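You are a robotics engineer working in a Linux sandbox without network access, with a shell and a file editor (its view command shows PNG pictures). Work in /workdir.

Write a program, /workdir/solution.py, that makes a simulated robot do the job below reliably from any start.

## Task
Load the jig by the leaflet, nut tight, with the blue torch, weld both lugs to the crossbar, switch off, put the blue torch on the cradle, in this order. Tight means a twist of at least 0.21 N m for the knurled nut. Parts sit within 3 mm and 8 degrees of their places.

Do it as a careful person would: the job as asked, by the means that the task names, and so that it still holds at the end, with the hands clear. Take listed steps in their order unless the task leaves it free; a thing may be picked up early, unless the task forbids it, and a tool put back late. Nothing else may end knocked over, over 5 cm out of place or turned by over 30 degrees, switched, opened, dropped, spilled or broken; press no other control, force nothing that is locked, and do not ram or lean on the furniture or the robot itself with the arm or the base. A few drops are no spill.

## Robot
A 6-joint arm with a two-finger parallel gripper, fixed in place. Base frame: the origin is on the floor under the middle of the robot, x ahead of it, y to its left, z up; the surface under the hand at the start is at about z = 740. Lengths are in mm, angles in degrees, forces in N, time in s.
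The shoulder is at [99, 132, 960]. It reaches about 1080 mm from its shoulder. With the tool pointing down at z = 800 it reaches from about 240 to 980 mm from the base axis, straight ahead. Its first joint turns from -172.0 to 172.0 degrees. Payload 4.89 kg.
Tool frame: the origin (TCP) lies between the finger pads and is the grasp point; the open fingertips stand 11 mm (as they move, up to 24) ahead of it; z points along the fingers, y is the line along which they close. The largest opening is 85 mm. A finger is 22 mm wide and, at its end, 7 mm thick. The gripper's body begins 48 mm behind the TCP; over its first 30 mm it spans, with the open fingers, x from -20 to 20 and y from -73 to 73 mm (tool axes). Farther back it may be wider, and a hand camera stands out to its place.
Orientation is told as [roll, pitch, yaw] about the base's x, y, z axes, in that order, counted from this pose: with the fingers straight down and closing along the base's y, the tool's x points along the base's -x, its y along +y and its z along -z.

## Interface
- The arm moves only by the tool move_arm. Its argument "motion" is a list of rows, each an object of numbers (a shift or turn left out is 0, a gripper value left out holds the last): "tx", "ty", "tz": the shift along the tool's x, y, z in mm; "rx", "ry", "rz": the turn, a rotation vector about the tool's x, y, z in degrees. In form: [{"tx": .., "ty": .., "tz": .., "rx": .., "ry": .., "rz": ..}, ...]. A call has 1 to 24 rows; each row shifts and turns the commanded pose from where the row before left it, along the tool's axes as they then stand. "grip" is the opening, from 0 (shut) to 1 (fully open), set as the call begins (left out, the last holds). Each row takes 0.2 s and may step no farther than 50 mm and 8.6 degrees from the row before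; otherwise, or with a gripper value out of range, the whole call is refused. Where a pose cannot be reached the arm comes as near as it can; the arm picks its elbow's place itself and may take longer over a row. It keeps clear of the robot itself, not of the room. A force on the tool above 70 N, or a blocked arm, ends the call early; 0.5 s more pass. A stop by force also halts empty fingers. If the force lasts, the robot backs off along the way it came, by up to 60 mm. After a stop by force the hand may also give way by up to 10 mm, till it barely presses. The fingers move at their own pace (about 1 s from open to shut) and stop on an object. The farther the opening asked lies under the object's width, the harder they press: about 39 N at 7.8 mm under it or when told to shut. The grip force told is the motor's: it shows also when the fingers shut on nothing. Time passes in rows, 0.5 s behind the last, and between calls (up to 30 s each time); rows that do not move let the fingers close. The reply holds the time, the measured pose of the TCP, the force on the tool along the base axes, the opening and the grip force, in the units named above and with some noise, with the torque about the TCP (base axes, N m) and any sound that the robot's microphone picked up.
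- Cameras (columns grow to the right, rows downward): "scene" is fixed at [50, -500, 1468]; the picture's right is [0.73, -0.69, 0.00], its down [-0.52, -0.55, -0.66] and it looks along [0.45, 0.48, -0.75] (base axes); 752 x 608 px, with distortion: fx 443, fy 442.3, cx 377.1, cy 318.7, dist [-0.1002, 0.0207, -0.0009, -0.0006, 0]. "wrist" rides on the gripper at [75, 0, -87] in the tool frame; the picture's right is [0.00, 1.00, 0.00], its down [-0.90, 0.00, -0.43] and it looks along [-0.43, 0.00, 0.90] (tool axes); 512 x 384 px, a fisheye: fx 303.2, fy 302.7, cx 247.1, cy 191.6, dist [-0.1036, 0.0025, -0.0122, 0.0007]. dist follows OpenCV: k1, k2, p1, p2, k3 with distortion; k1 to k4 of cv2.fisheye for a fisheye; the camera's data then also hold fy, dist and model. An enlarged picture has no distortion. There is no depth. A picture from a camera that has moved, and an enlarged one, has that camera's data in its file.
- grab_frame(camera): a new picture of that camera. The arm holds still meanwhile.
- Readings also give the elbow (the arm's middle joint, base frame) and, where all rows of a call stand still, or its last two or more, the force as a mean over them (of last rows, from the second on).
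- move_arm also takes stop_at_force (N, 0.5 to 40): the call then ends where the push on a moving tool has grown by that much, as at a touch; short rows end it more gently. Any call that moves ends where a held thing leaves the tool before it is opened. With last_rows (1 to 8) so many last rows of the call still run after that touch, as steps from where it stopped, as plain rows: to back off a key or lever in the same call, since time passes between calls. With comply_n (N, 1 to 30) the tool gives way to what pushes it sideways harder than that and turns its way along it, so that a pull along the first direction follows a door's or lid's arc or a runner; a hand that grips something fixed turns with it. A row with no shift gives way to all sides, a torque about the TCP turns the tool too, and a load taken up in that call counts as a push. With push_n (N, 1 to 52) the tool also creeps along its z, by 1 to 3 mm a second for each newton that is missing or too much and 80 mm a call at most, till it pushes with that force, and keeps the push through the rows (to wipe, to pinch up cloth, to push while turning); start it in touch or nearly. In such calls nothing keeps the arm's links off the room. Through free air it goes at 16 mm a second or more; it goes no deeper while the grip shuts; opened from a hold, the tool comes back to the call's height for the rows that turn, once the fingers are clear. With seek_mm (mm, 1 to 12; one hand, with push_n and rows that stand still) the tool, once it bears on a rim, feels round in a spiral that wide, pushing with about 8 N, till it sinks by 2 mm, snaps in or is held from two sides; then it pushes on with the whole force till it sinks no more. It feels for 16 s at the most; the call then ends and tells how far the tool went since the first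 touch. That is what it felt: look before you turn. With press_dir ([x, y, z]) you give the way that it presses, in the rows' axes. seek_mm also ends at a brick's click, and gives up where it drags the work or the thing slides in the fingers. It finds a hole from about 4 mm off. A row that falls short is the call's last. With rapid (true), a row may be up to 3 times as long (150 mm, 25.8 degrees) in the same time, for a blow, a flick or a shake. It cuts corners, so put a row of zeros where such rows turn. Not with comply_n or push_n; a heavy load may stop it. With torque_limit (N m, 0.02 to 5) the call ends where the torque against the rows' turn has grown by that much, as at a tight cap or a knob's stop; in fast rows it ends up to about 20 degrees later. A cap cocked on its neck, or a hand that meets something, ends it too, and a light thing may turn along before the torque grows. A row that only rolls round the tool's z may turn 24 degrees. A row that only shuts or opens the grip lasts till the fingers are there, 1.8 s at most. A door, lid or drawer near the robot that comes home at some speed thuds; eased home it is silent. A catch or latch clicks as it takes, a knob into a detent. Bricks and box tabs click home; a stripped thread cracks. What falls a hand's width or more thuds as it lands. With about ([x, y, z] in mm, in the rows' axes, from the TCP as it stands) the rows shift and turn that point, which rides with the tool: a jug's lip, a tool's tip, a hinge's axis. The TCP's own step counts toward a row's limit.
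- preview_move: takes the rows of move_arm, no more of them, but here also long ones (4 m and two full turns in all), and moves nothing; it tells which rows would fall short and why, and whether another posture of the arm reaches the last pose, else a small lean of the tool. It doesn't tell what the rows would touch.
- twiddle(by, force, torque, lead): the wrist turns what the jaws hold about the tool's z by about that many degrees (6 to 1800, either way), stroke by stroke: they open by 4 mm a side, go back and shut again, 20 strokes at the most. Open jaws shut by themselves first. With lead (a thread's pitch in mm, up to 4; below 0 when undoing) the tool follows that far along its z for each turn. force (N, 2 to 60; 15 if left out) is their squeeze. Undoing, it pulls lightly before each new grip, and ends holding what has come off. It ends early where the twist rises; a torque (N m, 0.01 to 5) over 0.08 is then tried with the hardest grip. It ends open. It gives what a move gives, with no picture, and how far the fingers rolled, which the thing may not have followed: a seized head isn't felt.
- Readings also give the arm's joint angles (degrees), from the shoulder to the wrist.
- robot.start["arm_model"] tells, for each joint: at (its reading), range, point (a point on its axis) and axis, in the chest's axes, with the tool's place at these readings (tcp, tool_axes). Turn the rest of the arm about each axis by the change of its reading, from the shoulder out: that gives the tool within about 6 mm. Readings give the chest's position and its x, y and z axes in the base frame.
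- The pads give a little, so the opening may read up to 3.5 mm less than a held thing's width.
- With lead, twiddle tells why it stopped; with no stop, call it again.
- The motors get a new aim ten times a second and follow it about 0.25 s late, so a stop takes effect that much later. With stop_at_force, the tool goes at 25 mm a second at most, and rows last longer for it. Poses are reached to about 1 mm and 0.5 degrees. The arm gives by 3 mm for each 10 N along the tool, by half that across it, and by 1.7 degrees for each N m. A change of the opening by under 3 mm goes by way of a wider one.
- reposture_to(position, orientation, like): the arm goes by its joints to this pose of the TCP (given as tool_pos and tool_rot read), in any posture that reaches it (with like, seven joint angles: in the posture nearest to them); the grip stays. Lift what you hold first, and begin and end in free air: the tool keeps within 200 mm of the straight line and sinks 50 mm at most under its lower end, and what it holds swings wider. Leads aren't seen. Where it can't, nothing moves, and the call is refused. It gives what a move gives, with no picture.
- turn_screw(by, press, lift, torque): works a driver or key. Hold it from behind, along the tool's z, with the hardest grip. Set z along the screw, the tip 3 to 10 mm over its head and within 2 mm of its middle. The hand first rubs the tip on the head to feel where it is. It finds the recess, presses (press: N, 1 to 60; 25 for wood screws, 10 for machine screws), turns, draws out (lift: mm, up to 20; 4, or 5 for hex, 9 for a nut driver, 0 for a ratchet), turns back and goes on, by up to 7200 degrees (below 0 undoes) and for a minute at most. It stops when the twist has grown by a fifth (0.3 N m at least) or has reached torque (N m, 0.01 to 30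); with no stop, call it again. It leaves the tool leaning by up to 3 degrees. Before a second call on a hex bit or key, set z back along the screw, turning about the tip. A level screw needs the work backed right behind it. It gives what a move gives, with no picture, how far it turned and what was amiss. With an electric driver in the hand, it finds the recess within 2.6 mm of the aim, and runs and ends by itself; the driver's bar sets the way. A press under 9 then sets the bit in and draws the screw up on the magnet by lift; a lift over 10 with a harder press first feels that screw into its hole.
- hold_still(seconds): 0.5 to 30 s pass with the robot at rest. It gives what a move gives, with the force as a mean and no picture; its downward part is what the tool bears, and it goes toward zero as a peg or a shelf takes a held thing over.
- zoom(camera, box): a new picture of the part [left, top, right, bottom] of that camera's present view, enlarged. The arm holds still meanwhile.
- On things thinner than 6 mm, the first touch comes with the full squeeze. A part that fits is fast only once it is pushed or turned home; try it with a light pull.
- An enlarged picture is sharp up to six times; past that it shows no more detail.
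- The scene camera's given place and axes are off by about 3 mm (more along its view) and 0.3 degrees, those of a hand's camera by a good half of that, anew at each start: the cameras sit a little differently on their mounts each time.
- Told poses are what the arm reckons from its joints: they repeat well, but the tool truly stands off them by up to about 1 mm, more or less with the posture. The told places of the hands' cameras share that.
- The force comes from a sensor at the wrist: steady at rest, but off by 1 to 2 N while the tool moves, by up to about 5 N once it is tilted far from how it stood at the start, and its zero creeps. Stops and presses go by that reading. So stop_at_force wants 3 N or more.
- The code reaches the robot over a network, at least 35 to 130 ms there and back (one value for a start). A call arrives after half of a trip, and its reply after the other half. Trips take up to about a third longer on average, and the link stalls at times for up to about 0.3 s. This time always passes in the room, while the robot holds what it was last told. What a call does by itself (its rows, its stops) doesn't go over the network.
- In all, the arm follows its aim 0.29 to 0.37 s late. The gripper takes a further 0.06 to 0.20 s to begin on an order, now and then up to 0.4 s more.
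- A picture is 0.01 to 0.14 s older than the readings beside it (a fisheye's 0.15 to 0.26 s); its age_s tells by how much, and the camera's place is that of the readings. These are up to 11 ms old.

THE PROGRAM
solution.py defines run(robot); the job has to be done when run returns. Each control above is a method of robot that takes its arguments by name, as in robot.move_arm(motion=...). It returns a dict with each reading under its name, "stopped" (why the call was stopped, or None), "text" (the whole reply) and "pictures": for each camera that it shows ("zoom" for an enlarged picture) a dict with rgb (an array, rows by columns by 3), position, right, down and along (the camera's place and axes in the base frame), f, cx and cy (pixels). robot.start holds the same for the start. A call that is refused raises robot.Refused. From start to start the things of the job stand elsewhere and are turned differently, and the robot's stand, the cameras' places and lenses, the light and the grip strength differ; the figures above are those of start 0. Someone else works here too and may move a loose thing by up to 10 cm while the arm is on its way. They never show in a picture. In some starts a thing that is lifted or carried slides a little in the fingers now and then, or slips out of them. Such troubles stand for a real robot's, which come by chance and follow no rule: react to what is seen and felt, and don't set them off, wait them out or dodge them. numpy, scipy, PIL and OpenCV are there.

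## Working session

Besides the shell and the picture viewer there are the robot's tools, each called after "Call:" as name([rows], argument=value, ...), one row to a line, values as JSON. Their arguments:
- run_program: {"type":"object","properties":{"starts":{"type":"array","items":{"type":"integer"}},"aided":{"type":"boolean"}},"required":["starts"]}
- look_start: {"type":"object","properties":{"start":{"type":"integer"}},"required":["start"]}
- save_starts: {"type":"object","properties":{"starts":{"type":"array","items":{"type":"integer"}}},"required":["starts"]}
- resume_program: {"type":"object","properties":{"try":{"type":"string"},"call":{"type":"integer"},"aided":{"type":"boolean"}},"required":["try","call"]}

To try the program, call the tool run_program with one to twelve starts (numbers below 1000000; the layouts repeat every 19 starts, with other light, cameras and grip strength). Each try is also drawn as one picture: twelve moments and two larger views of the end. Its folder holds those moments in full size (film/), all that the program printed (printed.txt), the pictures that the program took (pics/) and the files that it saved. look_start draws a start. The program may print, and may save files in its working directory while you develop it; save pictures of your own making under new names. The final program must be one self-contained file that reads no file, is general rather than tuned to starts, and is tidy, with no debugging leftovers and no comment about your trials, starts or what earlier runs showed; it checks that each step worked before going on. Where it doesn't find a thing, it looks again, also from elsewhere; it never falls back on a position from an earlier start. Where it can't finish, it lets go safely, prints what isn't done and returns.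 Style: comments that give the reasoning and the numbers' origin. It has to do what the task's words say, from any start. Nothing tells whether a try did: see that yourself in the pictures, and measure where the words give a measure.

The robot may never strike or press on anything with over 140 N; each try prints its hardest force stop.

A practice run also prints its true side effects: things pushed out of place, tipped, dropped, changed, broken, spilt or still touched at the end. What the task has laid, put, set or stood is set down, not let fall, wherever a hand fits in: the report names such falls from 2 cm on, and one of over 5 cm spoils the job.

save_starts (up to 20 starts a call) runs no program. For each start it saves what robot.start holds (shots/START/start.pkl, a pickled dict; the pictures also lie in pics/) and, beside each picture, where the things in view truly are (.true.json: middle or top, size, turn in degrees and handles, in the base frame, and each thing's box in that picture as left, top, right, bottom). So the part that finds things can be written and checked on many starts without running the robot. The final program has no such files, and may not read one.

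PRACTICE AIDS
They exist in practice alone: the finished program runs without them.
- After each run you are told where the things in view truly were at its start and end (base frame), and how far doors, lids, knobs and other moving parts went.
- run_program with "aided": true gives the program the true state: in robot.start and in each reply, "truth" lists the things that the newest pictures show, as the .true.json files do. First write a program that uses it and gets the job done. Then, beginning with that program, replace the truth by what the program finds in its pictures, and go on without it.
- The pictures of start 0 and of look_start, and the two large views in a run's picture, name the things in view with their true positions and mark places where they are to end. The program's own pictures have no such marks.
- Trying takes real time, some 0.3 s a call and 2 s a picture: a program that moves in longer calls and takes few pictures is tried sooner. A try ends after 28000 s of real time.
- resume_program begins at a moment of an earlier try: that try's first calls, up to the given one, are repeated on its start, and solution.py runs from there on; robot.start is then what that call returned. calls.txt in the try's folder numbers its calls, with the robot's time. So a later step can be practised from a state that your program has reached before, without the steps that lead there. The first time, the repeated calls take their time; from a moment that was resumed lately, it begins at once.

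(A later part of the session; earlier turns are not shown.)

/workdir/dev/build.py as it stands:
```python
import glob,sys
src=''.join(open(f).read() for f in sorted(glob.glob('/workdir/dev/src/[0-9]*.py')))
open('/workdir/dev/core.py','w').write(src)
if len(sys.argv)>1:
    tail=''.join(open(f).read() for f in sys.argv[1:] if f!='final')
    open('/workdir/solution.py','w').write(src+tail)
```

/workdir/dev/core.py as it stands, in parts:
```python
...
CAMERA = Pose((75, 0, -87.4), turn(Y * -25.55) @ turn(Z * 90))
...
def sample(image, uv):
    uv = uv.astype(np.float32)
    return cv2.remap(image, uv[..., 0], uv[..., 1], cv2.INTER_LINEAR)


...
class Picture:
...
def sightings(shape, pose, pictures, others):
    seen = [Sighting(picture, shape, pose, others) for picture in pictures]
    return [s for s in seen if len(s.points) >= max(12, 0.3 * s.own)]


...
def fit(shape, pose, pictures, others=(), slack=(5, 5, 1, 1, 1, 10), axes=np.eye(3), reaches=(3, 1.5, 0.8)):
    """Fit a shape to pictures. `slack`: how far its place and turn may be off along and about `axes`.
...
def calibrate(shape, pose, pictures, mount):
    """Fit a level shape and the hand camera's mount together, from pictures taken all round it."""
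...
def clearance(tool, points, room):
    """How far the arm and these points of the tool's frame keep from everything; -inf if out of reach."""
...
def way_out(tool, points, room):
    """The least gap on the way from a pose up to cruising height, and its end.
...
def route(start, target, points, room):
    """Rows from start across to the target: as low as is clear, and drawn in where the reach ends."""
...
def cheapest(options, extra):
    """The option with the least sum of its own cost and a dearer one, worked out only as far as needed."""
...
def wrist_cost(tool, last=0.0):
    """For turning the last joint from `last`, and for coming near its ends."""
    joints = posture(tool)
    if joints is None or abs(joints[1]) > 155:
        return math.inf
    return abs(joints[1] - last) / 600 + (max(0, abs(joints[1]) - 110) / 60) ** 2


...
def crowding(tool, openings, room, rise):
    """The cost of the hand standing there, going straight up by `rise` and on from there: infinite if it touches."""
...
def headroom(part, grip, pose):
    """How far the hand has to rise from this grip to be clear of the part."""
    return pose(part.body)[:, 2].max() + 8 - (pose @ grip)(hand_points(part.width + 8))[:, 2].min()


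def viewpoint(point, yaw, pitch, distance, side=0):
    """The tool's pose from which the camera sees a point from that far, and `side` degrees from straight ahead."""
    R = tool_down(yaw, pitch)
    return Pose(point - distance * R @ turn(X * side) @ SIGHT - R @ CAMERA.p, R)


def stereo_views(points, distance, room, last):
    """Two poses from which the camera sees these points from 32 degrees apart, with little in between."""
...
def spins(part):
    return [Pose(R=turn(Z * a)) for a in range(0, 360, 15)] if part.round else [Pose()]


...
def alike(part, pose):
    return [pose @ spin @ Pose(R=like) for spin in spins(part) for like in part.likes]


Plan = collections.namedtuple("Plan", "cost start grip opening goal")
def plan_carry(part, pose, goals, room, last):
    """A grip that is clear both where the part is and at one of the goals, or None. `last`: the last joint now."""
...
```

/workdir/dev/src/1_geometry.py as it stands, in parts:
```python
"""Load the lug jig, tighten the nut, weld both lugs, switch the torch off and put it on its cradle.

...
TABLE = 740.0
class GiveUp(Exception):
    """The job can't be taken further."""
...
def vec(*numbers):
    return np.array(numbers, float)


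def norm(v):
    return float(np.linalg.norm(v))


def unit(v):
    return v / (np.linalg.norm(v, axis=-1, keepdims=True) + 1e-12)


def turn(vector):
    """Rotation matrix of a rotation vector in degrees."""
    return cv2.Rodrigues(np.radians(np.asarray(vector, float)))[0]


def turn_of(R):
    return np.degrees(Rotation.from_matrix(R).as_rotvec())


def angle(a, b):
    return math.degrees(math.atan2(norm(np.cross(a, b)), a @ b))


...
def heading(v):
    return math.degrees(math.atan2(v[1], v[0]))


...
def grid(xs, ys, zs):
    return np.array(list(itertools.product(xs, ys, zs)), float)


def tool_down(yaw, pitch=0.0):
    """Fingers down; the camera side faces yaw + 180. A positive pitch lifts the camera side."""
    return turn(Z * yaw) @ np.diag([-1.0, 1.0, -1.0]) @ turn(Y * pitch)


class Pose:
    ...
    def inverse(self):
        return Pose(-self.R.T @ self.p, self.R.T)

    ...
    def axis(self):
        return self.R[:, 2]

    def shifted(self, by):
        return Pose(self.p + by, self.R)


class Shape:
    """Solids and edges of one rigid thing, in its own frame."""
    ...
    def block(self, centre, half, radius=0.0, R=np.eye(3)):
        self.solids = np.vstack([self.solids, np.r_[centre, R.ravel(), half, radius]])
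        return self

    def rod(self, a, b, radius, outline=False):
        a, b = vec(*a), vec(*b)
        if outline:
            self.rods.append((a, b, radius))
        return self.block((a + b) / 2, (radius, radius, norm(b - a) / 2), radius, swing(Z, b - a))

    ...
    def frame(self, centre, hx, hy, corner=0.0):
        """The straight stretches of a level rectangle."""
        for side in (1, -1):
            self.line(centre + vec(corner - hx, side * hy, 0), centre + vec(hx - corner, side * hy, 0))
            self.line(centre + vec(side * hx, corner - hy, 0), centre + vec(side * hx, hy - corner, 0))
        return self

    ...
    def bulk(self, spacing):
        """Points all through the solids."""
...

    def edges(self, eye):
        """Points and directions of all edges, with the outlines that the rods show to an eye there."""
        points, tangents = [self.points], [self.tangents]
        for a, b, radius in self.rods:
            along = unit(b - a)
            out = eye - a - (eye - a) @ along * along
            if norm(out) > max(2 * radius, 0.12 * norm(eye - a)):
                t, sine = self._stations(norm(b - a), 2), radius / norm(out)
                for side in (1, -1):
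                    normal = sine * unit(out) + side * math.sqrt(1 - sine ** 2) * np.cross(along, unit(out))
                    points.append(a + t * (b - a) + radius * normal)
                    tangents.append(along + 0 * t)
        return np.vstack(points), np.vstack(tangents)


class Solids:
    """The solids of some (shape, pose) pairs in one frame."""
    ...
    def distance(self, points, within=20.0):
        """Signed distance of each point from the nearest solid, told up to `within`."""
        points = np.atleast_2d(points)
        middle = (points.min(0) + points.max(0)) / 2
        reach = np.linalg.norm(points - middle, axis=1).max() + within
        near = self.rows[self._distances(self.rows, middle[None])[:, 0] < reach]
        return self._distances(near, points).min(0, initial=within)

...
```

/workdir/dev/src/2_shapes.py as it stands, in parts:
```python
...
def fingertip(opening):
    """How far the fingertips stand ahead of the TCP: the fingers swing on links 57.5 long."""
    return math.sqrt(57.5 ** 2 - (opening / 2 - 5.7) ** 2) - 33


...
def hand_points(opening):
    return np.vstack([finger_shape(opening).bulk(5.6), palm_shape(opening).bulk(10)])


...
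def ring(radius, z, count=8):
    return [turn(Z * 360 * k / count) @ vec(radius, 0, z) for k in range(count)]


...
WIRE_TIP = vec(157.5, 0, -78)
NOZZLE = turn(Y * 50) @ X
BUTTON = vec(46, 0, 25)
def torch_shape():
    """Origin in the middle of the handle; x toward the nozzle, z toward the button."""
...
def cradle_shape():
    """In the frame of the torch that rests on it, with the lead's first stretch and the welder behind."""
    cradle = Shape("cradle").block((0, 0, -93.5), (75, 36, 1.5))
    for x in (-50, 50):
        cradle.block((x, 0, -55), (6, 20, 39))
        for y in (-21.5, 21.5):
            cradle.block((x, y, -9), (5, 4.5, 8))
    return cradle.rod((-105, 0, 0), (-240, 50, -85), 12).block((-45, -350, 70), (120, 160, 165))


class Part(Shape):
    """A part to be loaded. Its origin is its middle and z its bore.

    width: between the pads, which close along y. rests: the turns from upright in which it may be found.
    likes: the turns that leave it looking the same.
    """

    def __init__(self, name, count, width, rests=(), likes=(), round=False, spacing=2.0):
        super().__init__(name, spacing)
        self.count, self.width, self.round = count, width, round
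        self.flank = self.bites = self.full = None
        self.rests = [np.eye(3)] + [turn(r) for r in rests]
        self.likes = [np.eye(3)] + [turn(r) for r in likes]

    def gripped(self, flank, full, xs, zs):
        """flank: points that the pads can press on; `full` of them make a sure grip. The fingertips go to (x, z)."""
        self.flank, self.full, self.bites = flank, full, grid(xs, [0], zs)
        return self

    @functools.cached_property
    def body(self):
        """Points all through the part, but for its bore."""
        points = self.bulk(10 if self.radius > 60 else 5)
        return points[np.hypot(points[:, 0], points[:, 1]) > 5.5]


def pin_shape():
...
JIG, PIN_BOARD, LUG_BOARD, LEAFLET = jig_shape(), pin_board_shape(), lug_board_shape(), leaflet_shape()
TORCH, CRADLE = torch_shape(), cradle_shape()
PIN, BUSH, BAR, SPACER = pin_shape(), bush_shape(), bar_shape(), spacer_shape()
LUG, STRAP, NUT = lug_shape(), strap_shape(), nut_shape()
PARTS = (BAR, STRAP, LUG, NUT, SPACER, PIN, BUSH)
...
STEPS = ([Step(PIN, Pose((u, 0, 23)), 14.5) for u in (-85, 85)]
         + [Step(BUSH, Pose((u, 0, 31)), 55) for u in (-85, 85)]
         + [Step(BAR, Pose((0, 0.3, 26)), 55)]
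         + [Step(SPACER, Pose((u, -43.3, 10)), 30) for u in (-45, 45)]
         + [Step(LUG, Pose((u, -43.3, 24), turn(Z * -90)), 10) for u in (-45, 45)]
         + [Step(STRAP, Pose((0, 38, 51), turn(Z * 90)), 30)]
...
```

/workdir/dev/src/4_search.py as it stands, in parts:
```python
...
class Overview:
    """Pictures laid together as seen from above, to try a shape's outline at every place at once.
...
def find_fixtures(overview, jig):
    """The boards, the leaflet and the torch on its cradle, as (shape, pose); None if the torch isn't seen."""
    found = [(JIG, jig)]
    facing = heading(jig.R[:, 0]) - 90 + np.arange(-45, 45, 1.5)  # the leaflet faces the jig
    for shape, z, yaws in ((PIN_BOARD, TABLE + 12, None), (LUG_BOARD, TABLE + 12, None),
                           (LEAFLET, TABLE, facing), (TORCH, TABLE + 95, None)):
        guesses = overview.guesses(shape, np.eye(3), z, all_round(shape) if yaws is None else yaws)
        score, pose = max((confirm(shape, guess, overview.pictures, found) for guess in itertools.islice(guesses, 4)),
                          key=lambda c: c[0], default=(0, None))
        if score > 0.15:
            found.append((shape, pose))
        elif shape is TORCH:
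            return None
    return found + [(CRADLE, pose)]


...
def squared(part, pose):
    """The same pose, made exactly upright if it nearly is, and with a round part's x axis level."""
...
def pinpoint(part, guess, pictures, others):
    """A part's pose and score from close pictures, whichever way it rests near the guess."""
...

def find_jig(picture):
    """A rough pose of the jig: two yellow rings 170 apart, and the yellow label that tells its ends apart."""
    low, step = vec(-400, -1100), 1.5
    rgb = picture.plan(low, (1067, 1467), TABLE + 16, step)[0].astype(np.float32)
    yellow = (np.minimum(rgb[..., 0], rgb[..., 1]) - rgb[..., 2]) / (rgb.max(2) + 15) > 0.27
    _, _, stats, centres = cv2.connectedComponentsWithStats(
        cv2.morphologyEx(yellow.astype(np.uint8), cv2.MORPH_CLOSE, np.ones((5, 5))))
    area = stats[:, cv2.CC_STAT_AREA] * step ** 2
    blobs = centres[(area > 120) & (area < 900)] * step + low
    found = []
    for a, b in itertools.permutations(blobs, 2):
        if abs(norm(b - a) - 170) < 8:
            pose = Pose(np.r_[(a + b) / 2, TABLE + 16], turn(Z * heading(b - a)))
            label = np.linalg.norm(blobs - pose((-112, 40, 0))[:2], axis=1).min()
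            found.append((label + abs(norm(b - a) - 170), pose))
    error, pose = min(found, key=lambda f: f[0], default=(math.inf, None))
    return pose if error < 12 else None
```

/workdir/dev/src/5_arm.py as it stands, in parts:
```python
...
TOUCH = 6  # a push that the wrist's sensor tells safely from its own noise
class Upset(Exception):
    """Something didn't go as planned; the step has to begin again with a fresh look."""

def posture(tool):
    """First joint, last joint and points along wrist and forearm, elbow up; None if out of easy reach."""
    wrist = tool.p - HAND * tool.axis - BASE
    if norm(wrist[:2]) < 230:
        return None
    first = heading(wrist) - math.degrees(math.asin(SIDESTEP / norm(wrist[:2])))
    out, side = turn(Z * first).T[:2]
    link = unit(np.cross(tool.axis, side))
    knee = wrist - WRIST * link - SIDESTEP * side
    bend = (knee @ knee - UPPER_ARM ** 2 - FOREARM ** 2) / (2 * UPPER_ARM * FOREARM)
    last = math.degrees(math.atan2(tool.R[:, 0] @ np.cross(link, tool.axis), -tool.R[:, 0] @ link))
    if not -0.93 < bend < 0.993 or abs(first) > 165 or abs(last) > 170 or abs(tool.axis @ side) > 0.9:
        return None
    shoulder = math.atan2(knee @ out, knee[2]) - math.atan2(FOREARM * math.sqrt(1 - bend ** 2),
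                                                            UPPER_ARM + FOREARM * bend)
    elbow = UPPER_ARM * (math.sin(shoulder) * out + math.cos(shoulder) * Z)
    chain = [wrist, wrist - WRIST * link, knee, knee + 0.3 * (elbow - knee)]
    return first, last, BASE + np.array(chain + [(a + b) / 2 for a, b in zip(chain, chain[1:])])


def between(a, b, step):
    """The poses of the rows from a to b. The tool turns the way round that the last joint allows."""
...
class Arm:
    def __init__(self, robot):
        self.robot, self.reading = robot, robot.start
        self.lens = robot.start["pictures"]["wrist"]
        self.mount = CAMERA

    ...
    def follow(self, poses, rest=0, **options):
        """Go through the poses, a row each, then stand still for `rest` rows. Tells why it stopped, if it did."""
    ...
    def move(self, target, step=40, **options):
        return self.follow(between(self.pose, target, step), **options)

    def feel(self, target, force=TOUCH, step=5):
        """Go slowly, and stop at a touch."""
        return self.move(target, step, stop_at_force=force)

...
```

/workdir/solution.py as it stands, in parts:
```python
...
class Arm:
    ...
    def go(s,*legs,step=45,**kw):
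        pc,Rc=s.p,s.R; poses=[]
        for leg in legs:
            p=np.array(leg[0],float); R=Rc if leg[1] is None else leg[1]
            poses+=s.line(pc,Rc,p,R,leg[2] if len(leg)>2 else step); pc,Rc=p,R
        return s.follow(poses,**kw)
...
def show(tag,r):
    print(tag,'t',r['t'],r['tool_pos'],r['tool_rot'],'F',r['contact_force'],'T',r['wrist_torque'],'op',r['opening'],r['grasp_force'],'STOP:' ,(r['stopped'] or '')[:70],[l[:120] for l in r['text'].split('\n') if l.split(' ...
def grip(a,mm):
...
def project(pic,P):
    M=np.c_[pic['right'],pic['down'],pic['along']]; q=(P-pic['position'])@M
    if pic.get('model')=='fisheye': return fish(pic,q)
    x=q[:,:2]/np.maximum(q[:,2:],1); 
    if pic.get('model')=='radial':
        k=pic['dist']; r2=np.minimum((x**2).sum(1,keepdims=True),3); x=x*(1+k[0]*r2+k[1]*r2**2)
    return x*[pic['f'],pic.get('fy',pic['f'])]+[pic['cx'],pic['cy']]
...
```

```bash
cd /workdir; python3 - <<'E'
p='dev/src/2_shapes.py'; s=open(p).read()
s=s.replace('''    """In the frame of the torch that rests on it, with the lead's first stretch and the welder behind."""''','''    """In the frame of the torch that rests on it, with the welder behind."""''')
s=s.replace("return cradle.rod((-105, 0, 0), (-240, 50, -85), 12).block(","return cradle.block(")
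s=s.replace("TORCH, CRADLE = torch_shape(), cradle_shape()","TORCH, CRADLE, LEAD = torch_shape(), cradle_shape(), Shape(\"lead\").rod((-105, 0, 0), (-240, 50, -85), 12)")
s=s.replace('''    @functools.cached_property
    def body(self):
        """Points all through the part, but for its bore."""
        points = self.bulk(10 if self.radius > 60 else 5)
        return points[np.hypot(points[:, 0], points[:, 1]) > 5.5]

''','').replace("        return self\n\n\n\ndef pin_shape","        return self\n\n\ndef pin_shape").replace("        return self\n\n\n\n","        return self\n\n\n")
open(p,'w').write(s)
p='dev/src/1_geometry.py'; s=open(p).read()
s=s.replace('''    def edges(self, eye):''','''    @functools.cached_property
    def body(self):
        """Points all through the thing, but for a bore along its z."""
        points = self.bulk(10 if self.radius > 60 else 5)
        return points[np.hypot(points[:, 0], points[:, 1]) > 5.5]

    def edges(self, eye):''')
open(p,'w').write(s)
p='dev/src/4_search.py'; s=open(p).read()
s=s.replace("return found + [(CRADLE, pose)]","return found + [(LEAD, pose), (CRADLE, pose)]")
s+='''

def in_fingers(shape, expected, picture, others):
    """The pose and score of a held thing. The pads centre it; it can only slide and pivot between them."""
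    tool = picture.tool

    def refine(guess, slide, pivot):
        return fit(shape, guess, [picture], others, (slide, 0.4, slide, 0.4, pivot, 0.4), tool.R, (2, 1, 0.6))

    pose, score = refine(expected, 1.2, 1.5)
    if score < 0.7:
        down = unit(-Z + tool.R[2, 1] * tool.R[:, 1])
        for drop, pivot in itertools.product((0, 3, 6, 10, 14), (0, 5, -5, 12, -12)):
            R = turn(tool.R[:, 1] * pivot)
            other, worth = refine(Pose(tool.p + R @ (expected.p - tool.p) + drop * down, R @ expected.R), 2, 4)
            if worth > score + 0.05:
                pose, score = other, worth
    return pose, score


def glow(picture, points):
    """The share of these points at which the metal glows."""
    near = np.array([sample(picture.rgb, picture.project(points + step)[None])[0] for step in ring(1.5, 0)], float)
    return float(((near[..., 0] > 170) & (near[..., 0] > 1.9 * near[..., 2])).any(0).mean())
'''
open(p,'w').write(s)
E
cat > dev/src/7_job.py <<'E'


# ---------------------------------------------------------------- the job

class Workshop:
    """What the robot knows of the room, and how it moves and looks in it."""

    def __init__(self, robot):
        self.robot, self.arm = robot, Arm(robot)
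        self.jig = None
        self.fixed = []  # (shape, pose) of the jig, the furniture and the parts loaded so far
        self.loose = []  # (part, pose) of those still lying about
        self.mirages = []  # where a survey saw a part that a close look didn't bear out
        self.held = None  # (shape, the tool in its frame)
        self.surveys = 0

    def others(self, *without):
        return [thing for thing in self.fixed + self.loose if thing not in without]

    def last_joint(self):
        return self.arm.reading["joint angles"][-1]

    def hand(self, opening=0):
        """Points of the hand and of what it holds, in the tool's frame."""
        points = hand_points(min(85, round(max(self.arm.opening, opening))))
        if self.held:
            shape, grip = self.held
            points = np.vstack([points, grip.inverse(shape.body)])
        return points

    def check(self, stop):
        if self.held and self.arm.opening < 5:
            name, self.held = self.held[0].name, None
            raise Lost(f"the {name} slipped out of the fingers")
        if stop:
            raise Upset(stop)

    def rise(self):
        """Up to cruising height."""
        top = way_out(self.arm.pose, self.hand(), Solids(self.others()))[1]
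        if norm(top.p - self.arm.pose.p) > 2:
            self.check(self.arm.feel(top, 2.5 * TOUCH, 10))

    def travel(self, target, opening=None, down=True, rest=0):
        """Up, across and, slowly and ready to stop at a touch, down to the target."""
        self.rise()
        room, points = Solids(self.others()), self.hand(opening or 0)
        top = way_out(target, points, room)[1]
        grip = {} if opening is None else {"grip": opening / 85}
        self.check(self.arm.follow(route(self.arm.pose, top, points, room), rest, **grip))
        if down and top is not target:
            self.check(self.arm.follow(between(top, target, 10), rest, stop_at_force=TOUCH))

    def look(self, point, yaw, pitch, distance, half):
        """A picture of a point; where the view is out of reach, the camera looks out to it from nearer the robot."""
        room = Solids(self.others())
        for less in range(0, 45, 5):
            tool = viewpoint(point, yaw, pitch - less, distance)
            if clearance(tool, hand_points(85), room) > 12 and wrist_cost(tool) < math.inf:
                self.travel(tool, 85, rest=2)
                return self.arm.picture(point, half)
        return None

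    def close_up(self, shape, pose, others):
        points = pose(shape.points)
        half = max(50, shape.radius + 15)
        views = stereo_views(points[::len(points) // 40 + 1], max(240, 2.2 * half), Solids(others), self.last_joint())
        pictures = []
        for tool in sorted(views, key=lambda tool: norm(tool.p - self.arm.pose.p)):
            self.travel(tool, 85, rest=2)
            pictures.append(self.arm.picture((points.min(0) + points.max(0)) / 2, half))
        return pictures

    def glimpses(self):
        """The pictures of the start, then more from a sweep round the robot."""
        for camera in ("wrist", "scene"):
            yield Picture(self.robot.start["pictures"][camera])
        begin = heading(self.arm.pose.p)
        for step in (0, 35, -35, 70, -70, 105, -105):
            azimuth = begin - math.copysign(1, begin) * step
            tool = Pose(turn(Z * azimuth) @ vec(560, 0, TABLE + 340), tool_down(azimuth))
            if posture(tool):
                self.travel(tool, rest=2)
                yield Picture(self.robot.grab_frame(camera="wrist")["pictures"]["wrist"])

    def find_jig(self):
        """Find the jig, and learn from it how the hand camera truly sits."""
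        for rough in filter(None, map(spot_jig, self.glimpses())):
            for skew in (0, 15):
                self.fixed, facing = [(JIG, rough)], heading(rough.R[:, 0]) + skew
                views = ((-90, 10), (0, 10), (90, 10), (0, -20))
                pictures = [self.look(rough.p, facing + yaw, pitch, 300, 140) for yaw, pitch in views]
                pictures = [picture for picture in pictures if picture]
                jig, mount, score = calibrate(JIG, rough, pictures, CAMERA)
                if score > 0.8 and len(pictures) >= 3:
                    self.jig, self.arm.mount, self.fixed = jig, mount, [(JIG, jig)]
                    return
        raise GiveUp("the jig wasn't found")

    def seems(self, part, pose):
        """Whether a part only seems to be there: the jig's label and the cradle's foot have the look of brass."""
        yellow = Solids([(Shape().block((-112, 40, 0), (10, 28, 40)), self.jig),
                         (Shape().block((0, 0, -90), (75, 36, 40)), dict(self.fixed)[CRADLE])])
        return ((part in (NUT, SPACER) and yellow.distance(pose.p)[0] < 0)
                or any(part is seen and norm(pose.p - place.p) < 10 for seen, place in self.mirages))

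    def wanted(self):
        counts = {part: part.count - sum(shape is part for shape, _ in self.fixed) for part in PARTS}
        return {part: count for part, count in counts.items() if count > 0}

    def survey(self):
        """Look over the whole table, from other places each time, and note where everything is."""
        du, dv = ((0, 0), (40, 115), (-50, -70), (70, 40))[self.surveys % 4]
        self.surveys += 1
        # The pictures are 340 wide on the table and overlap by a third.
        lanes = [self.jig((u + du, v * side + dv, -16))
                 for u, side in ((-50, 1), (170, -1)) for v in range(-460, 461, 230)]
        if norm(lanes[-1] - self.arm.pose.p) < norm(lanes[0] - self.arm.pose.p):
            lanes.reverse()
        pictures = [self.look(point, heading(self.jig.R[:, 0]), 10, 430, 170) for point in lanes]
        corners = self.jig(grid((-230, 380), (-700, 700), [0]))
        overview = Overview([picture for picture in pictures if picture], corners.mean(0), np.ptp(corners, axis=0)[:2] / 2)
        if CRADLE not in dict(self.fixed):
            self.fixed = find_fixtures(overview, self.jig) or self.fixed
        if CRADLE in dict(self.fixed):
            found = find_parts(overview, self.wanted(), self.loose, self.fixed, self.seems)
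            self.loose = [(part, squared(part, pose)) for part, pose in found]

    def find_parts(self, needed=None):
        """Survey till all is found; after two surveys it is enough to have found what is needed next."""
        for attempt in range(5):
            self.survey()
            kinds = [part for part, _ in self.loose]
            if len(kinds) == sum(self.wanted().values()) or (attempt and needed in kinds):
                return
            if attempt == 2:
                self.mirages = []
        raise GiveUp(f"no {needed.name} was found")


class Loader(Workshop):
    """Takes parts from where they lie to where they belong."""

    def examine(self, thing):
        """Take a close look at a loose part. Returns its new entry and the pictures."""
        part, guess = thing
        pictures = self.close_up(part, guess, self.others(thing))
        pose, score = pinpoint(part, guess, pictures, self.others(thing))
        self.loose.remove(thing)
        if score < 0.45:
            self.mirages.append(thing)
            raise Lost(f"the {part.name} isn't where it was seen")
        self.loose.append((part, pose))
        return self.loose[-1], pictures

    def plan(self, thing, goals, *without):
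        return plan_carry(*thing, goals, Solids(self.others(thing, *without)), self.last_joint())

    def plan_aside(self, thing, goal=None):
        """A plan to set a part down on a free spot of the table, so that it can be taken to the goal from there."""
        part, pose = thing
        room = Solids(self.others(thing))
        rest = pose.R if pose.axis[2] < 0.2 else np.eye(3)
        spots = self.jig(grid(range(-60, 101, 40), range(-480, 481, 30), [0]))
        spots = sorted(spots[room.distance(spots, 200) > part.radius + 35], key=lambda spot: norm(spot - self.jig.p))
        for spot in spots[:24:6]:
            spot[2] = TABLE - (part.body @ rest[2]).min()
            plans = []
            for yaw in [0] if part.round and rest[2, 2] > 0.9 else range(0, 360, 45):
                there = Pose(spot, turn(Z * yaw) @ rest)
                onward = plan_carry(part, there, alike(part, goal), room, 0) if goal else Plan(0, *[None] * 4)
                plan = onward and self.plan(thing, [there @ spin for spin in spins(part)])
                if plan:
                    plans.append(plan._replace(cost=plan.cost + onward.cost))
            if plans:
                return min(plans, key=lambda plan: plan.cost)
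        return None

    def pick(self, thing, pictures, plan):
        part, others = thing[0], self.others(thing)
        up = Z * headroom(part, plan.grip, plan.start)
        self.travel((plan.start @ plan.grip).shifted(up), plan.opening, rest=2)
        # A last look from just above: the part may have been moved while the arm was on its way.
        pictures = pictures + [self.arm.picture(plan.start.p, part.radius + 20)]
        pose = fit(part, plan.start, pictures, others, (2, 2, 0.5, 0.5, 0.5, 0.1 if part.round else 2),
                   reaches=(1.5, 0.8))[0]
        self.loose.remove(thing)
        if any(seen.score(pose) < 0.4 for seen in sightings(part, pose, pictures[-1:], others)):
            raise Lost(f"the {part.name} has been moved")
        tool = pose @ plan.grip
        self.loose.append((part, squared(part, pose)))
        self.check(self.arm.move(tool.shifted(up)))
        if self.arm.feel(tool, step=4) and norm(self.arm.pose.p - tool.p) > 2.5:
            self.arm.feel(self.arm.pose.shifted(up), 2.5 * TOUCH)
            raise Upset(f"the fingers met something on the way to the {part.name}")
        self.arm.grip(0)
        self.loose.pop()
        if not -4 < self.arm.opening - part.width < 2:
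            self.release(plan.opening, up)
            raise Lost(f"the fingers didn't close on the {part.name}")
        self.held = part, plan.grip @ Pose(tool.inverse(self.arm.pose.p) * (1, 0, 1))
        self.check(self.arm.feel(tool.shifted(up), 2.5 * TOUCH, 4))

    def release(self, opening, up):
        self.held = None
        self.arm.grip(opening)
        self.check(self.arm.feel(self.arm.pose.shifted(up), 2.5 * TOUCH))

    def regard_held(self):
        """See how the thing truly sits in the fingers now."""
        shape, grip = self.held
        expected = self.arm.pose @ grip.inverse
        picture = self.arm.picture(expected(shape.points).mean(0), shape.radius + 20)
        pose, score = in_fingers(shape, expected, picture, self.others())
        if score < 0.35:
            raise Upset(f"the {shape.name} doesn't sit in the fingers as it should")
        self.held = shape, pose.inverse @ picture.tool

    def put(self, goal, depth):
        """Lower the held part over its guide till it sits, and let go."""
        part = self.held[0]
        # A lug passes the crossbar's top edge 2.5 mm off, and comes in sideways just over its peg.
        aside = self.jig.R @ vec(0, -2.5, 0) if part is LUG and depth else vec(0, 0, 0)
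        for miss in [vec(0, 0, 0)] * 2 + ring(0.9, 0, 4) + ring(1.7, 0, 6):
            if not miss.any():
                self.travel((goal @ self.held[1]).shifted(Z * (depth + 5) + aside), down=False, rest=2)
                self.regard_held()
            tool = (goal @ self.held[1]).shifted(miss)
            if clearance(tool, hand_points(part.width), Solids(self.others())) < 0:
                raise Upset(f"the {part.name} has shifted too far in the fingers")
            over = tool.shifted(Z * (depth + 3))
            stop = self.arm.feel(over.shifted(aside), step=8) or self.arm.move(over)
            stop = stop or self.arm.feel(tool.shifted(-2 * Z), 8, max(2, (depth + 6) / 23))
            self.check(None)
            left = self.arm.pose.p[2] - tool.p[2]
            if 2.5 < left < depth - 6:
                left = self.ease_home(tool)
            if left < 2.5:
                return self.release(part.width + 8, Z * headroom(part, self.held[1], goal))
            self.check(self.arm.feel(Pose(np.r_[self.arm.pose.p[:2], max(over.p[2], self.arm.pose.p[2] + 3)], tool.R), 2.5 * TOUCH))
        raise Upset(f"the {part.name} won't go to its place")

    def ease_home(self, tool):
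        """Work a part that binds on its guide farther down, giving way sideways. Returns how far is left."""
        for _ in range(3):
            here = self.arm.pose
            self.arm.move(here.shifted(Z * (tool.p[2] - 2 - here.p[2])), 1.5, stop_at_force=16, comply_n=2.5)
            self.check(None)
            left = self.arm.pose.p[2] - tool.p[2]
            if left < 2.5 or here.p[2] - self.arm.pose.p[2] < 1:
                break
        return left

    def carry(self, thing, pictures, plan, depth):
        self.pick(thing, pictures, plan)
        try:
            self.put(plan.goal, depth)
        except Upset:
            if self.held:
                self.put_back(plan)
            raise

    def put_back(self, plan):
        """Set the held part down where it came from."""
        part, tool = self.held[0], plan.start @ self.held[1]
        up = Z * headroom(part, plan.grip, plan.start)
        self.travel(tool.shifted(up))
        self.arm.feel(tool.shifted(-5 * Z), step=2)
        self.loose.append((part, squared(part, plan.start)))
        self.release(plan.opening, up)

    def set_aside(self, thing, goal=None):
        thing, pictures = self.examine(thing)
        plan = self.plan_aside(thing, goal)
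        if not plan:
            raise Upset(f"there is no grip on the {thing[0].name}")
        self.carry(thing, pictures, plan, 0)
        self.loose.append((thing[0], squared(thing[0], plan.goal)))

    def seat(self, part, goal):
        """Where a part truly sits on its guide, and how sure that is."""
        pictures = self.close_up(part, goal, self.others())
        tries = [fit(part, goal.shifted(Z * up), pictures, self.others(), (1, 1, 3, 1, 1, 0.1 if part.round else 3))
                 for up in (0, -8, 6, 12, 20, 30)]
        return max(tries, key=lambda t: t[1] - 0.003 * norm(t[0].p - goal.p))

    def make_room(self, thing, goal):
        """Move what keeps a part from its place: a loose thing in the way, or else the part itself."""
        part, goals = thing[0], alike(thing[0], goal)
        near = [other for other in self.loose if other is not thing
                and min(norm(other[1].p - place.p) for place in (thing[1], goal)) < other[0].radius + 120]
        if not self.plan_aside(thing, goal):
            for other in near:
                if self.plan(thing, goals, other) or plan_carry(*thing, alike(*thing), Solids(self.others(thing, other)), 0):
                    return self.set_aside(other)
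        return self.set_aside(thing, goal)

    def try_step(self, part, goal, depth):
        """One go at a step. False if it only made room."""
        goals = alike(part, goal)
        # Of two alike, the one nearer the jig goes first: it is the likelier to be in the way.
        things = sorted((t for t in self.loose if t[0] is part), key=lambda t: norm(t[1].p - self.jig.p))
        if not things:
            raise Lost(f"no {part.name} is in sight")
        thing = next((t for t in things if self.plan(t, goals)), things[0])
        for other in self.loose:
            if other is not thing and Solids([other]).distance(goal(part.body)).min() < 4:
                return self.set_aside(other)
        thing, pictures = self.examine(thing)
        plan = self.plan(thing, goals)
        if not plan:
            return self.make_room(thing, goal)
        self.carry(thing, pictures, plan, depth)
        pose, score = self.seat(part, goal)
        if score < 0.45:
            raise Lost(f"the {part.name} isn't seen in its place")
        # The job allows 3 mm and 8 degrees. A nut may rest at any height on the thread.
        if norm(pose.p - goal.p) > (9 if part is NUT else 2.8) or angle(pose.axis, goal.axis) > 5:
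            self.loose.append((part, squared(part, pose)))
            raise Upset(f"the {part.name} doesn't sit right")
        self.fixed.append((part, goal))
        return True

    def persist(self, action, *arguments, needed=None):
        """Try an action till it works, with a new survey whenever a thing has gone astray."""
        lost = False
        for _ in range(10):
            try:
                if lost:
                    self.find_parts(needed)
                lost = False
                if action(*arguments):
                    return
            except Upset as upset:
                print("Once more:", upset)
                lost = lost or (needed is not None and isinstance(upset, Lost))
        raise GiveUp("it went wrong too often")

    def load(self, step):
        self.persist(self.try_step, step.part, self.jig @ step.place, step.depth, needed=step.part)

    def try_tighten(self):
        """Run the nut down till it is tight. It is so when the twist has risen and the nut lies on the strap."""
        _, goal = nut = self.fixed[-1]
        room, tight = Solids(self.others(nut)), self.jig((0, 38, 64))
        # The fingertips end 3.5 above the strap.
        grips = [Pose(goal.p + Z * (fingertip(NUT.width) - 4.5), tool_down(yaw)) for yaw in range(0, 360, 15)]
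        tool = min(grips, key=wrist_cost)
        self.travel(tool.shifted(Z * 20), NUT.width + 16)
        self.check(self.arm.move(tool.shifted(Z * 20)) or self.arm.feel(tool, step=2))
        for _ in range(6):
            # 0.3 N m leaves a margin over the 0.21 asked for. The stud is an M8: 1.25 mm a turn.
            self.arm.reading = self.robot.twiddle(by=1800, force=15, torque=0.3, lead=1.25)
            if self.arm.reading["stopped"] or self.arm.pose.p[2] < tool.p[2] - (goal.p[2] - tight[2]) - 2:
                break
        firm = "torque" in (self.arm.reading["stopped"] or "")
        self.release(NUT.width + 16, Z * 25)
        self.fixed.pop()
        pose, score = self.seat(NUT, Pose(tight))
        self.fixed.append((NUT, Pose(np.r_[tight[:2], np.clip(pose.p[2], tight[2], goal.p[2])]) if score > 0.45 else goal))
        return firm and score > 0.45 and pose.p[2] - tight[2] < 2.5


class Welder(Loader):
    """Works the torch. Its button clicks on and off, and can be pressed only while the cradle bears it."""

    def __init__(self, robot):
        super().__init__(robot)
        self.live = False
        self.home = None  # the torch's pose on the cradle
        self.welded = set()

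    def locate_torch(self):
        things = [thing for thing in self.fixed if thing[0] in (TORCH, LEAD)]
        guess, others = things[0][1], self.others(*things)
        pictures = self.close_up(TORCH, guess, others)
        tries = [fit(TORCH, guess @ Pose(X * along), pictures, others, (4, 4, 3, 3, 2, 4)) for along in (0, 8, -8)]
        pose, score = max(tries, key=lambda t: t[1])
        if score < 0.4:
            raise Upset("the torch isn't seen on its cradle")
        self.fixed = [thing for thing in self.fixed if thing not in things] + [(TORCH, pose), (LEAD, pose)]
        self.home = self.home or pose
        return pose

    def try_switch(self, on):
        """Press the button with the shut fingers till it clicks."""
        torch = self.locate_torch()
        room, options = Solids(self.others()), []
        for yaw, pitch in itertools.product(range(0, 360, 30), (0, -10, -20)):
            R = tool_down(heading(torch.R[:, 0]) + yaw, pitch)
            edge = R @ vec(0 if pitch == 0 else 7, 0, fingertip(0))
            tool = Pose(torch(BUTTON) - edge, R)
            options.append((wrist_cost(tool, self.last_joint()) + abs(pitch) / 10, tool))
        tool = cheapest(options, lambda tool: crowding(tool.shifted(Z * 10), [0], room, 25))[1]
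        if tool is None:
            raise Upset("the button is out of reach")
        self.travel(tool.shifted(Z * 25), 0)
        self.check(self.arm.feel(tool.shifted(Z * 8)))
        self.arm.feel(tool.shifted(-8 * Z), 10, 1)
        if "click" in self.arm.reading["text"]:
            self.live = not self.live
        self.check(self.arm.move(tool.shifted(Z * 25), 10))
        return self.live == on

    def switch(self, on):
        if self.live != on:
            self.persist(self.try_switch, on)

    def take_torch(self):
        """Grip the handle from above; leaning back, if the reach allows, lets the camera see the nozzle."""
        torch = self.locate_torch()
        things = [thing for thing in self.fixed if thing[0] in (TORCH, LEAD)]
        room = Solids(self.others(*things))
        options = [((20 - pitch) / 10, Pose((10, 0, 10), tool_down(180, pitch))) for pitch in range(20, -31, -5)]
        grip = cheapest(options, lambda grip: crowding(torch @ grip, (30, 54), room, 40))[1]
        if grip is None:
            raise Upset("the torch is out of reach")
        tool = torch @ grip
        self.travel(tool.shifted(Z * 40), 54)
        self.check(self.arm.move(tool.shifted(Z * 40)) or self.arm.feel(tool))
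        self.arm.grip(0)
        if not 26 < self.arm.opening < 33:
            self.release(54, Z * 40)
            raise Upset("the fingers didn't close on the torch")
        self.fixed = [thing for thing in self.fixed if thing not in things]
        self.held = TORCH, grip @ Pose(tool.inverse(self.arm.pose.p) * (1, 0, 1))
        self.check(self.arm.feel(tool.shifted(Z * 30), 3 * TOUCH))

    def rest_torch(self):
        self.travel((self.home @ self.held[1]).shifted(Z * 30), down=False, rest=2)
        self.regard_held()
        tool = self.home @ self.held[1]
        self.check(self.arm.feel(tool.shifted(Z * 22)) or self.arm.move(tool.shifted(Z * 22)))
        self.arm.feel(tool.shifted(-4 * Z), 8, 1.5)
        self.check(None)
        if self.arm.pose.p[2] - tool.p[2] > 4:
            self.arm.feel(tool.shifted(Z * 30), 3 * TOUCH)
            raise Upset("the torch doesn't sink into its cradle")
        self.fixed += [(TORCH, self.home), (LEAD, self.home)]
        self.release(54, Z * 40)
        return True

    def weld_seam(self, middle):
        """The seam is 44 long. A call lasts for 28 of it, so it is welded in two runs that overlap."""
        level = self.jig.R @ turn(Z * 90)

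        def tool(u, back=0):
            torch = Pose(self.jig((middle + u, -20.6, 28.8)) - level @ (WIRE_TIP + back * NOZZLE), level)
            return torch @ self.held[1]

        self.travel(tool(23, 25), rest=2)
        self.regard_held()
        for first in (23, 3):
            self.check(self.arm.move(tool(first, 14), 10, rest=1))
            run = [tool(first, 4)] + [tool(first - 1.3 * row) for row in range(21)]
            self.check(self.arm.follow(run + [tool(first - 26, 8), tool(first - 26, 25)]))
        seam = self.jig(grid(middle + np.arange(-22, 0), [-20], [28]))
        return glow(self.arm.picture(seam[0], 50), seam) > 0.1

    def try_weld(self):
        if not self.held:
            self.switch(True)
            self.take_torch()
        for middle in (45, -45):
            if middle not in self.welded:
                self.weld_seam(middle)
                self.welded.add(middle)
        return True

    def reseat_torch(self):
        """With the torch switched off, lift it once and set it squarely on its cradle for good."""
        if not self.held:
            self.take_torch()
        return self.rest_torch()

    def withdraw(self):
        self.travel(Pose(self.jig((0, -100, 260)), tool_down(heading(self.jig.p))), 85)
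        return True


def run(robot):
    job = Welder(robot)
    agenda = ([("find the jig", job.find_jig), ("find the parts", lambda: job.find_parts(PIN))]
              + [(f"load a {step.part.name}", functools.partial(job.load, step)) for step in STEPS]
              + [("tighten the nut", lambda: job.persist(job.try_tighten)),
                 ("weld the lugs", lambda: job.persist(job.try_weld)),
                 ("switch off", lambda: (job.persist(job.rest_torch), job.switch(False))),
                 ("put the torch on the cradle", lambda: job.persist(job.reseat_torch)),
                 ("take the hand away", lambda: job.persist(job.withdraw))])
    for done, (_, action) in enumerate(agenda):
        try:
            action()
        except (GiveUp, Upset) as reason:
            print(f"Stopped: {reason}. Not done:", ", ".join(name for name, _ in agenda[done:]))
            return
    print("The job is done.")
E
sed -i 's/^def find_jig(picture)/def spot_jig(picture)/' dev/src/4_search.py
python3 - <<'E'
p='/workdir/dev/src/5_arm.py'; s=open(p).read()
s=s.replace('''def posture(tool):''','''class Lost(Upset):
    """A thing isn't where it was thought to be."""


def posture(tool):''')
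open(p,'w').write(s)
E
cat > dev/tail.py <<'E'


# ================= DEBUG TAIL
import pickle, time, traceback, sys
LOG=[]; _T=[0.0]; TRUTH={}
def fmt(v): return np.array2string(np.asarray(v,float),precision=1,suppress_small=True,floatmode='fixed').replace('  ',' ').replace('[ ','[')
class Spy:
    def __init__(s,r): s.r=r; s.start=r.start; s.Refused=r.Refused; s.n=0; s.job=None
    def __getattr__(s,name):
        f=getattr(s.r,name)
        def g(**kw):
            s.n+=1; r=f(**kw); _T[0]=r.get('t',_T[0])
            for t in r.get('truth') or []:
                if 'centre' in t: TRUTH.setdefault(t['name'],[]).insert(0,t)
            if 'tool_pos' in r:
                opts={k:(round(v,2) if isinstance(v,float) else v) for k,v in kw.items() if k!='motion'}
                extra=[l[:110] for l in r['text'].split('\n') if l.startswith(('heard','fingers rolled','the tool went'))]
                j=s.job and s.job.jig
                LOG.append('  #%d t%.0f %s %d %s J%s rot%s F%s T%s op%.1f g%.0f %s %s'%(s.n,r['t'],name[:4],len(kw.get('motion',[])),opts or '',fmt(j.inverse(r['tool_pos']) if j else r['tool_pos']),fmt(r['tool_rot']),fmt(r['contact_force']),r['wrist_torque'],r['opening'],r['grasp_force'],(r['stopped'] or '')[:150],extra or ''))
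            else: LOG.append('  #%d %s'%(s.n,name))
            return r
        return g
def say(*a):
    line='[%d t%.0f] '%(SPY.n,_T[0])+' '.join(map(str,a)); LOG.append(line); sys.stdout.write(line+'\n')
print=say
PICS=[]
def keep(tag,pictures,**kw):
    PICS.append(dict(tag=tag,n=SPY.n,pics=[dict(lens={k:v for k,v in p.lens.items() if k!='rgb'},tool=(p.tool.p,p.tool.R),cam=(p.camera.p,p.camera.R),op=p.opening,n=p.n) for p in pictures],**kw))
def P(p): return (p.p,p.R)
def W(L): return [(a.name,b.p,b.R) for a,b in L]
def wrapf(owner,name,after):
    d=globals() if owner is None else None
    f=d[name] if d else getattr(owner,name)
    def g(*a,**k):
        r=f(*a,**k); after(r,*a); return r
    if d: d[name]=g
    else: setattr(owner,name,g)
def JJ(p): return fmt(SPY.job.jig.inverse(p))
wrapf(Arm,'picture',lambda r,*a: setattr(r,'n',SPY.n))
wrapf(None,'calibrate',lambda r,*a: say('cal',fmt(r[0].p),'%.1f'%heading(r[0].R[:,0]),fmt(r[1].p-CAMERA.p),'%.2f'%r[2]))
wrapf(Workshop,'survey',lambda r,j: say('survey',len(j.fixed),*['%s%s%s'%(a.name[:3],fmt(j.jig.inverse(b.p).round()).replace('.0',''),'/%d'%angle(b.axis,Z) if b.axis[2]<.99 else '') for a,b in j.loose]))
wrapf(None,'pinpoint',lambda r,part,g,pics,o: (say('exam',part.name,JJ(r[0].p),'tilt %.0f'%angle(r[0].axis,Z),'%.2f'%r[1]),keep('exam',pics,shape=part.name,pose=P(r[0]),guess=P(g),others=W(o))))
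def _inf(r,sh,e,pic,o):
    say('hand',sh.name,fmt(pic.tool.R.T@(r[0].p-e.p)),fmt(pic.tool.R.T@turn_of(r[0].R@e.R.T)),'%.2f'%r[1]); keep('hand',[pic],shape=sh.name,pose=P(r[0]),guess=P(e),others=W(o))
wrapf(None,'in_fingers',_inf)
_last=[None]
wrapf(Workshop,'close_up',lambda r,*a:_last.__setitem__(0,r))
wrapf(Loader,'seat',lambda r,j,part,goal:(say('seat',part.name,fmt(j.jig.R.T@(r[0].p-goal.p)),fmt(turn_of(r[0].R@goal.R.T)),'%.2f'%r[1]),keep('seat',_last[0],shape=part.name,pose=P(r[0]),guess=P(goal),others=W(j.others()))))
wrapf(Welder,'locate_torch',lambda r,j:(say('torch',JJ(r.p),fmt(turn_of(j.jig.R.T@r.R@turn(Z*-90)))),keep('torch',_last[0],shape='torch',pose=P(r),guess=P(r),others=[])))
wrapf(None,'glow',lambda r,*a: say('glow %.2f'%r))
wrapf(Loader,'ease_home',lambda r,*a: say('ease left %.1f'%r))
_carry=Loader.carry
def carry(j,thing,pictures,plan,depth):
    say('plan',thing[0].name,'c%.1f lean %d>%d op%d depth %d'%(plan.cost,angle((plan.start@plan.grip).axis,-Z),angle((plan.goal@plan.grip).axis,-Z),plan.opening,depth),fmt(plan.grip.p)); return _carry(j,thing,pictures,plan,depth)
Loader.carry=carry
STATES={}
def state(j): return dict(jig=P(j.jig),mount=P(j.arm.mount),fixed=W(j.fixed),loose=W(j.loose),surveys=j.surveys,live=j.live,home=j.home and P(j.home),lens={k:v for k,v in j.arm.lens.items() if k!='rgb'},held=j.held and (j.held[0].name,*P(j.held[1])),welded=j.welded)
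_persist=Loader.persist
def persist(j,action,*a,**k):
    if j.jig: STATES[SPY.n]=state(j)
    say('==',action.__name__,a[0].name if a and hasattr(a[0],'name') else ''); return _persist(j,action,*a,**k)
Loader.persist=persist
wrapf(Workshop,'__init__',lambda r,j,robot:setattr(SPY,'job',j))
_run=run
def main(robot): _run(robot)
def run(robot):
    global SPY
    SPY=Spy(robot)
    try: main(SPY)
    except Exception: say(traceback.format_exc()[-1500:])
    say('cpu %.0f'%time.process_time())
    open('log.txt','w').write('\n'.join(LOG)+'\n'); pickle.dump(dict(pics=PICS,states=STATES),open('dbg.pkl','wb'))
E
python3 dev/build.py dev/tail.py; python3 -m pyflakes solution.py 2>/dev/null | head; python3 -c "import sys; sys.path.insert(0,'.'); import solution"; wc solution.py
```

```text
 1724 10390 83514 solution.py
```

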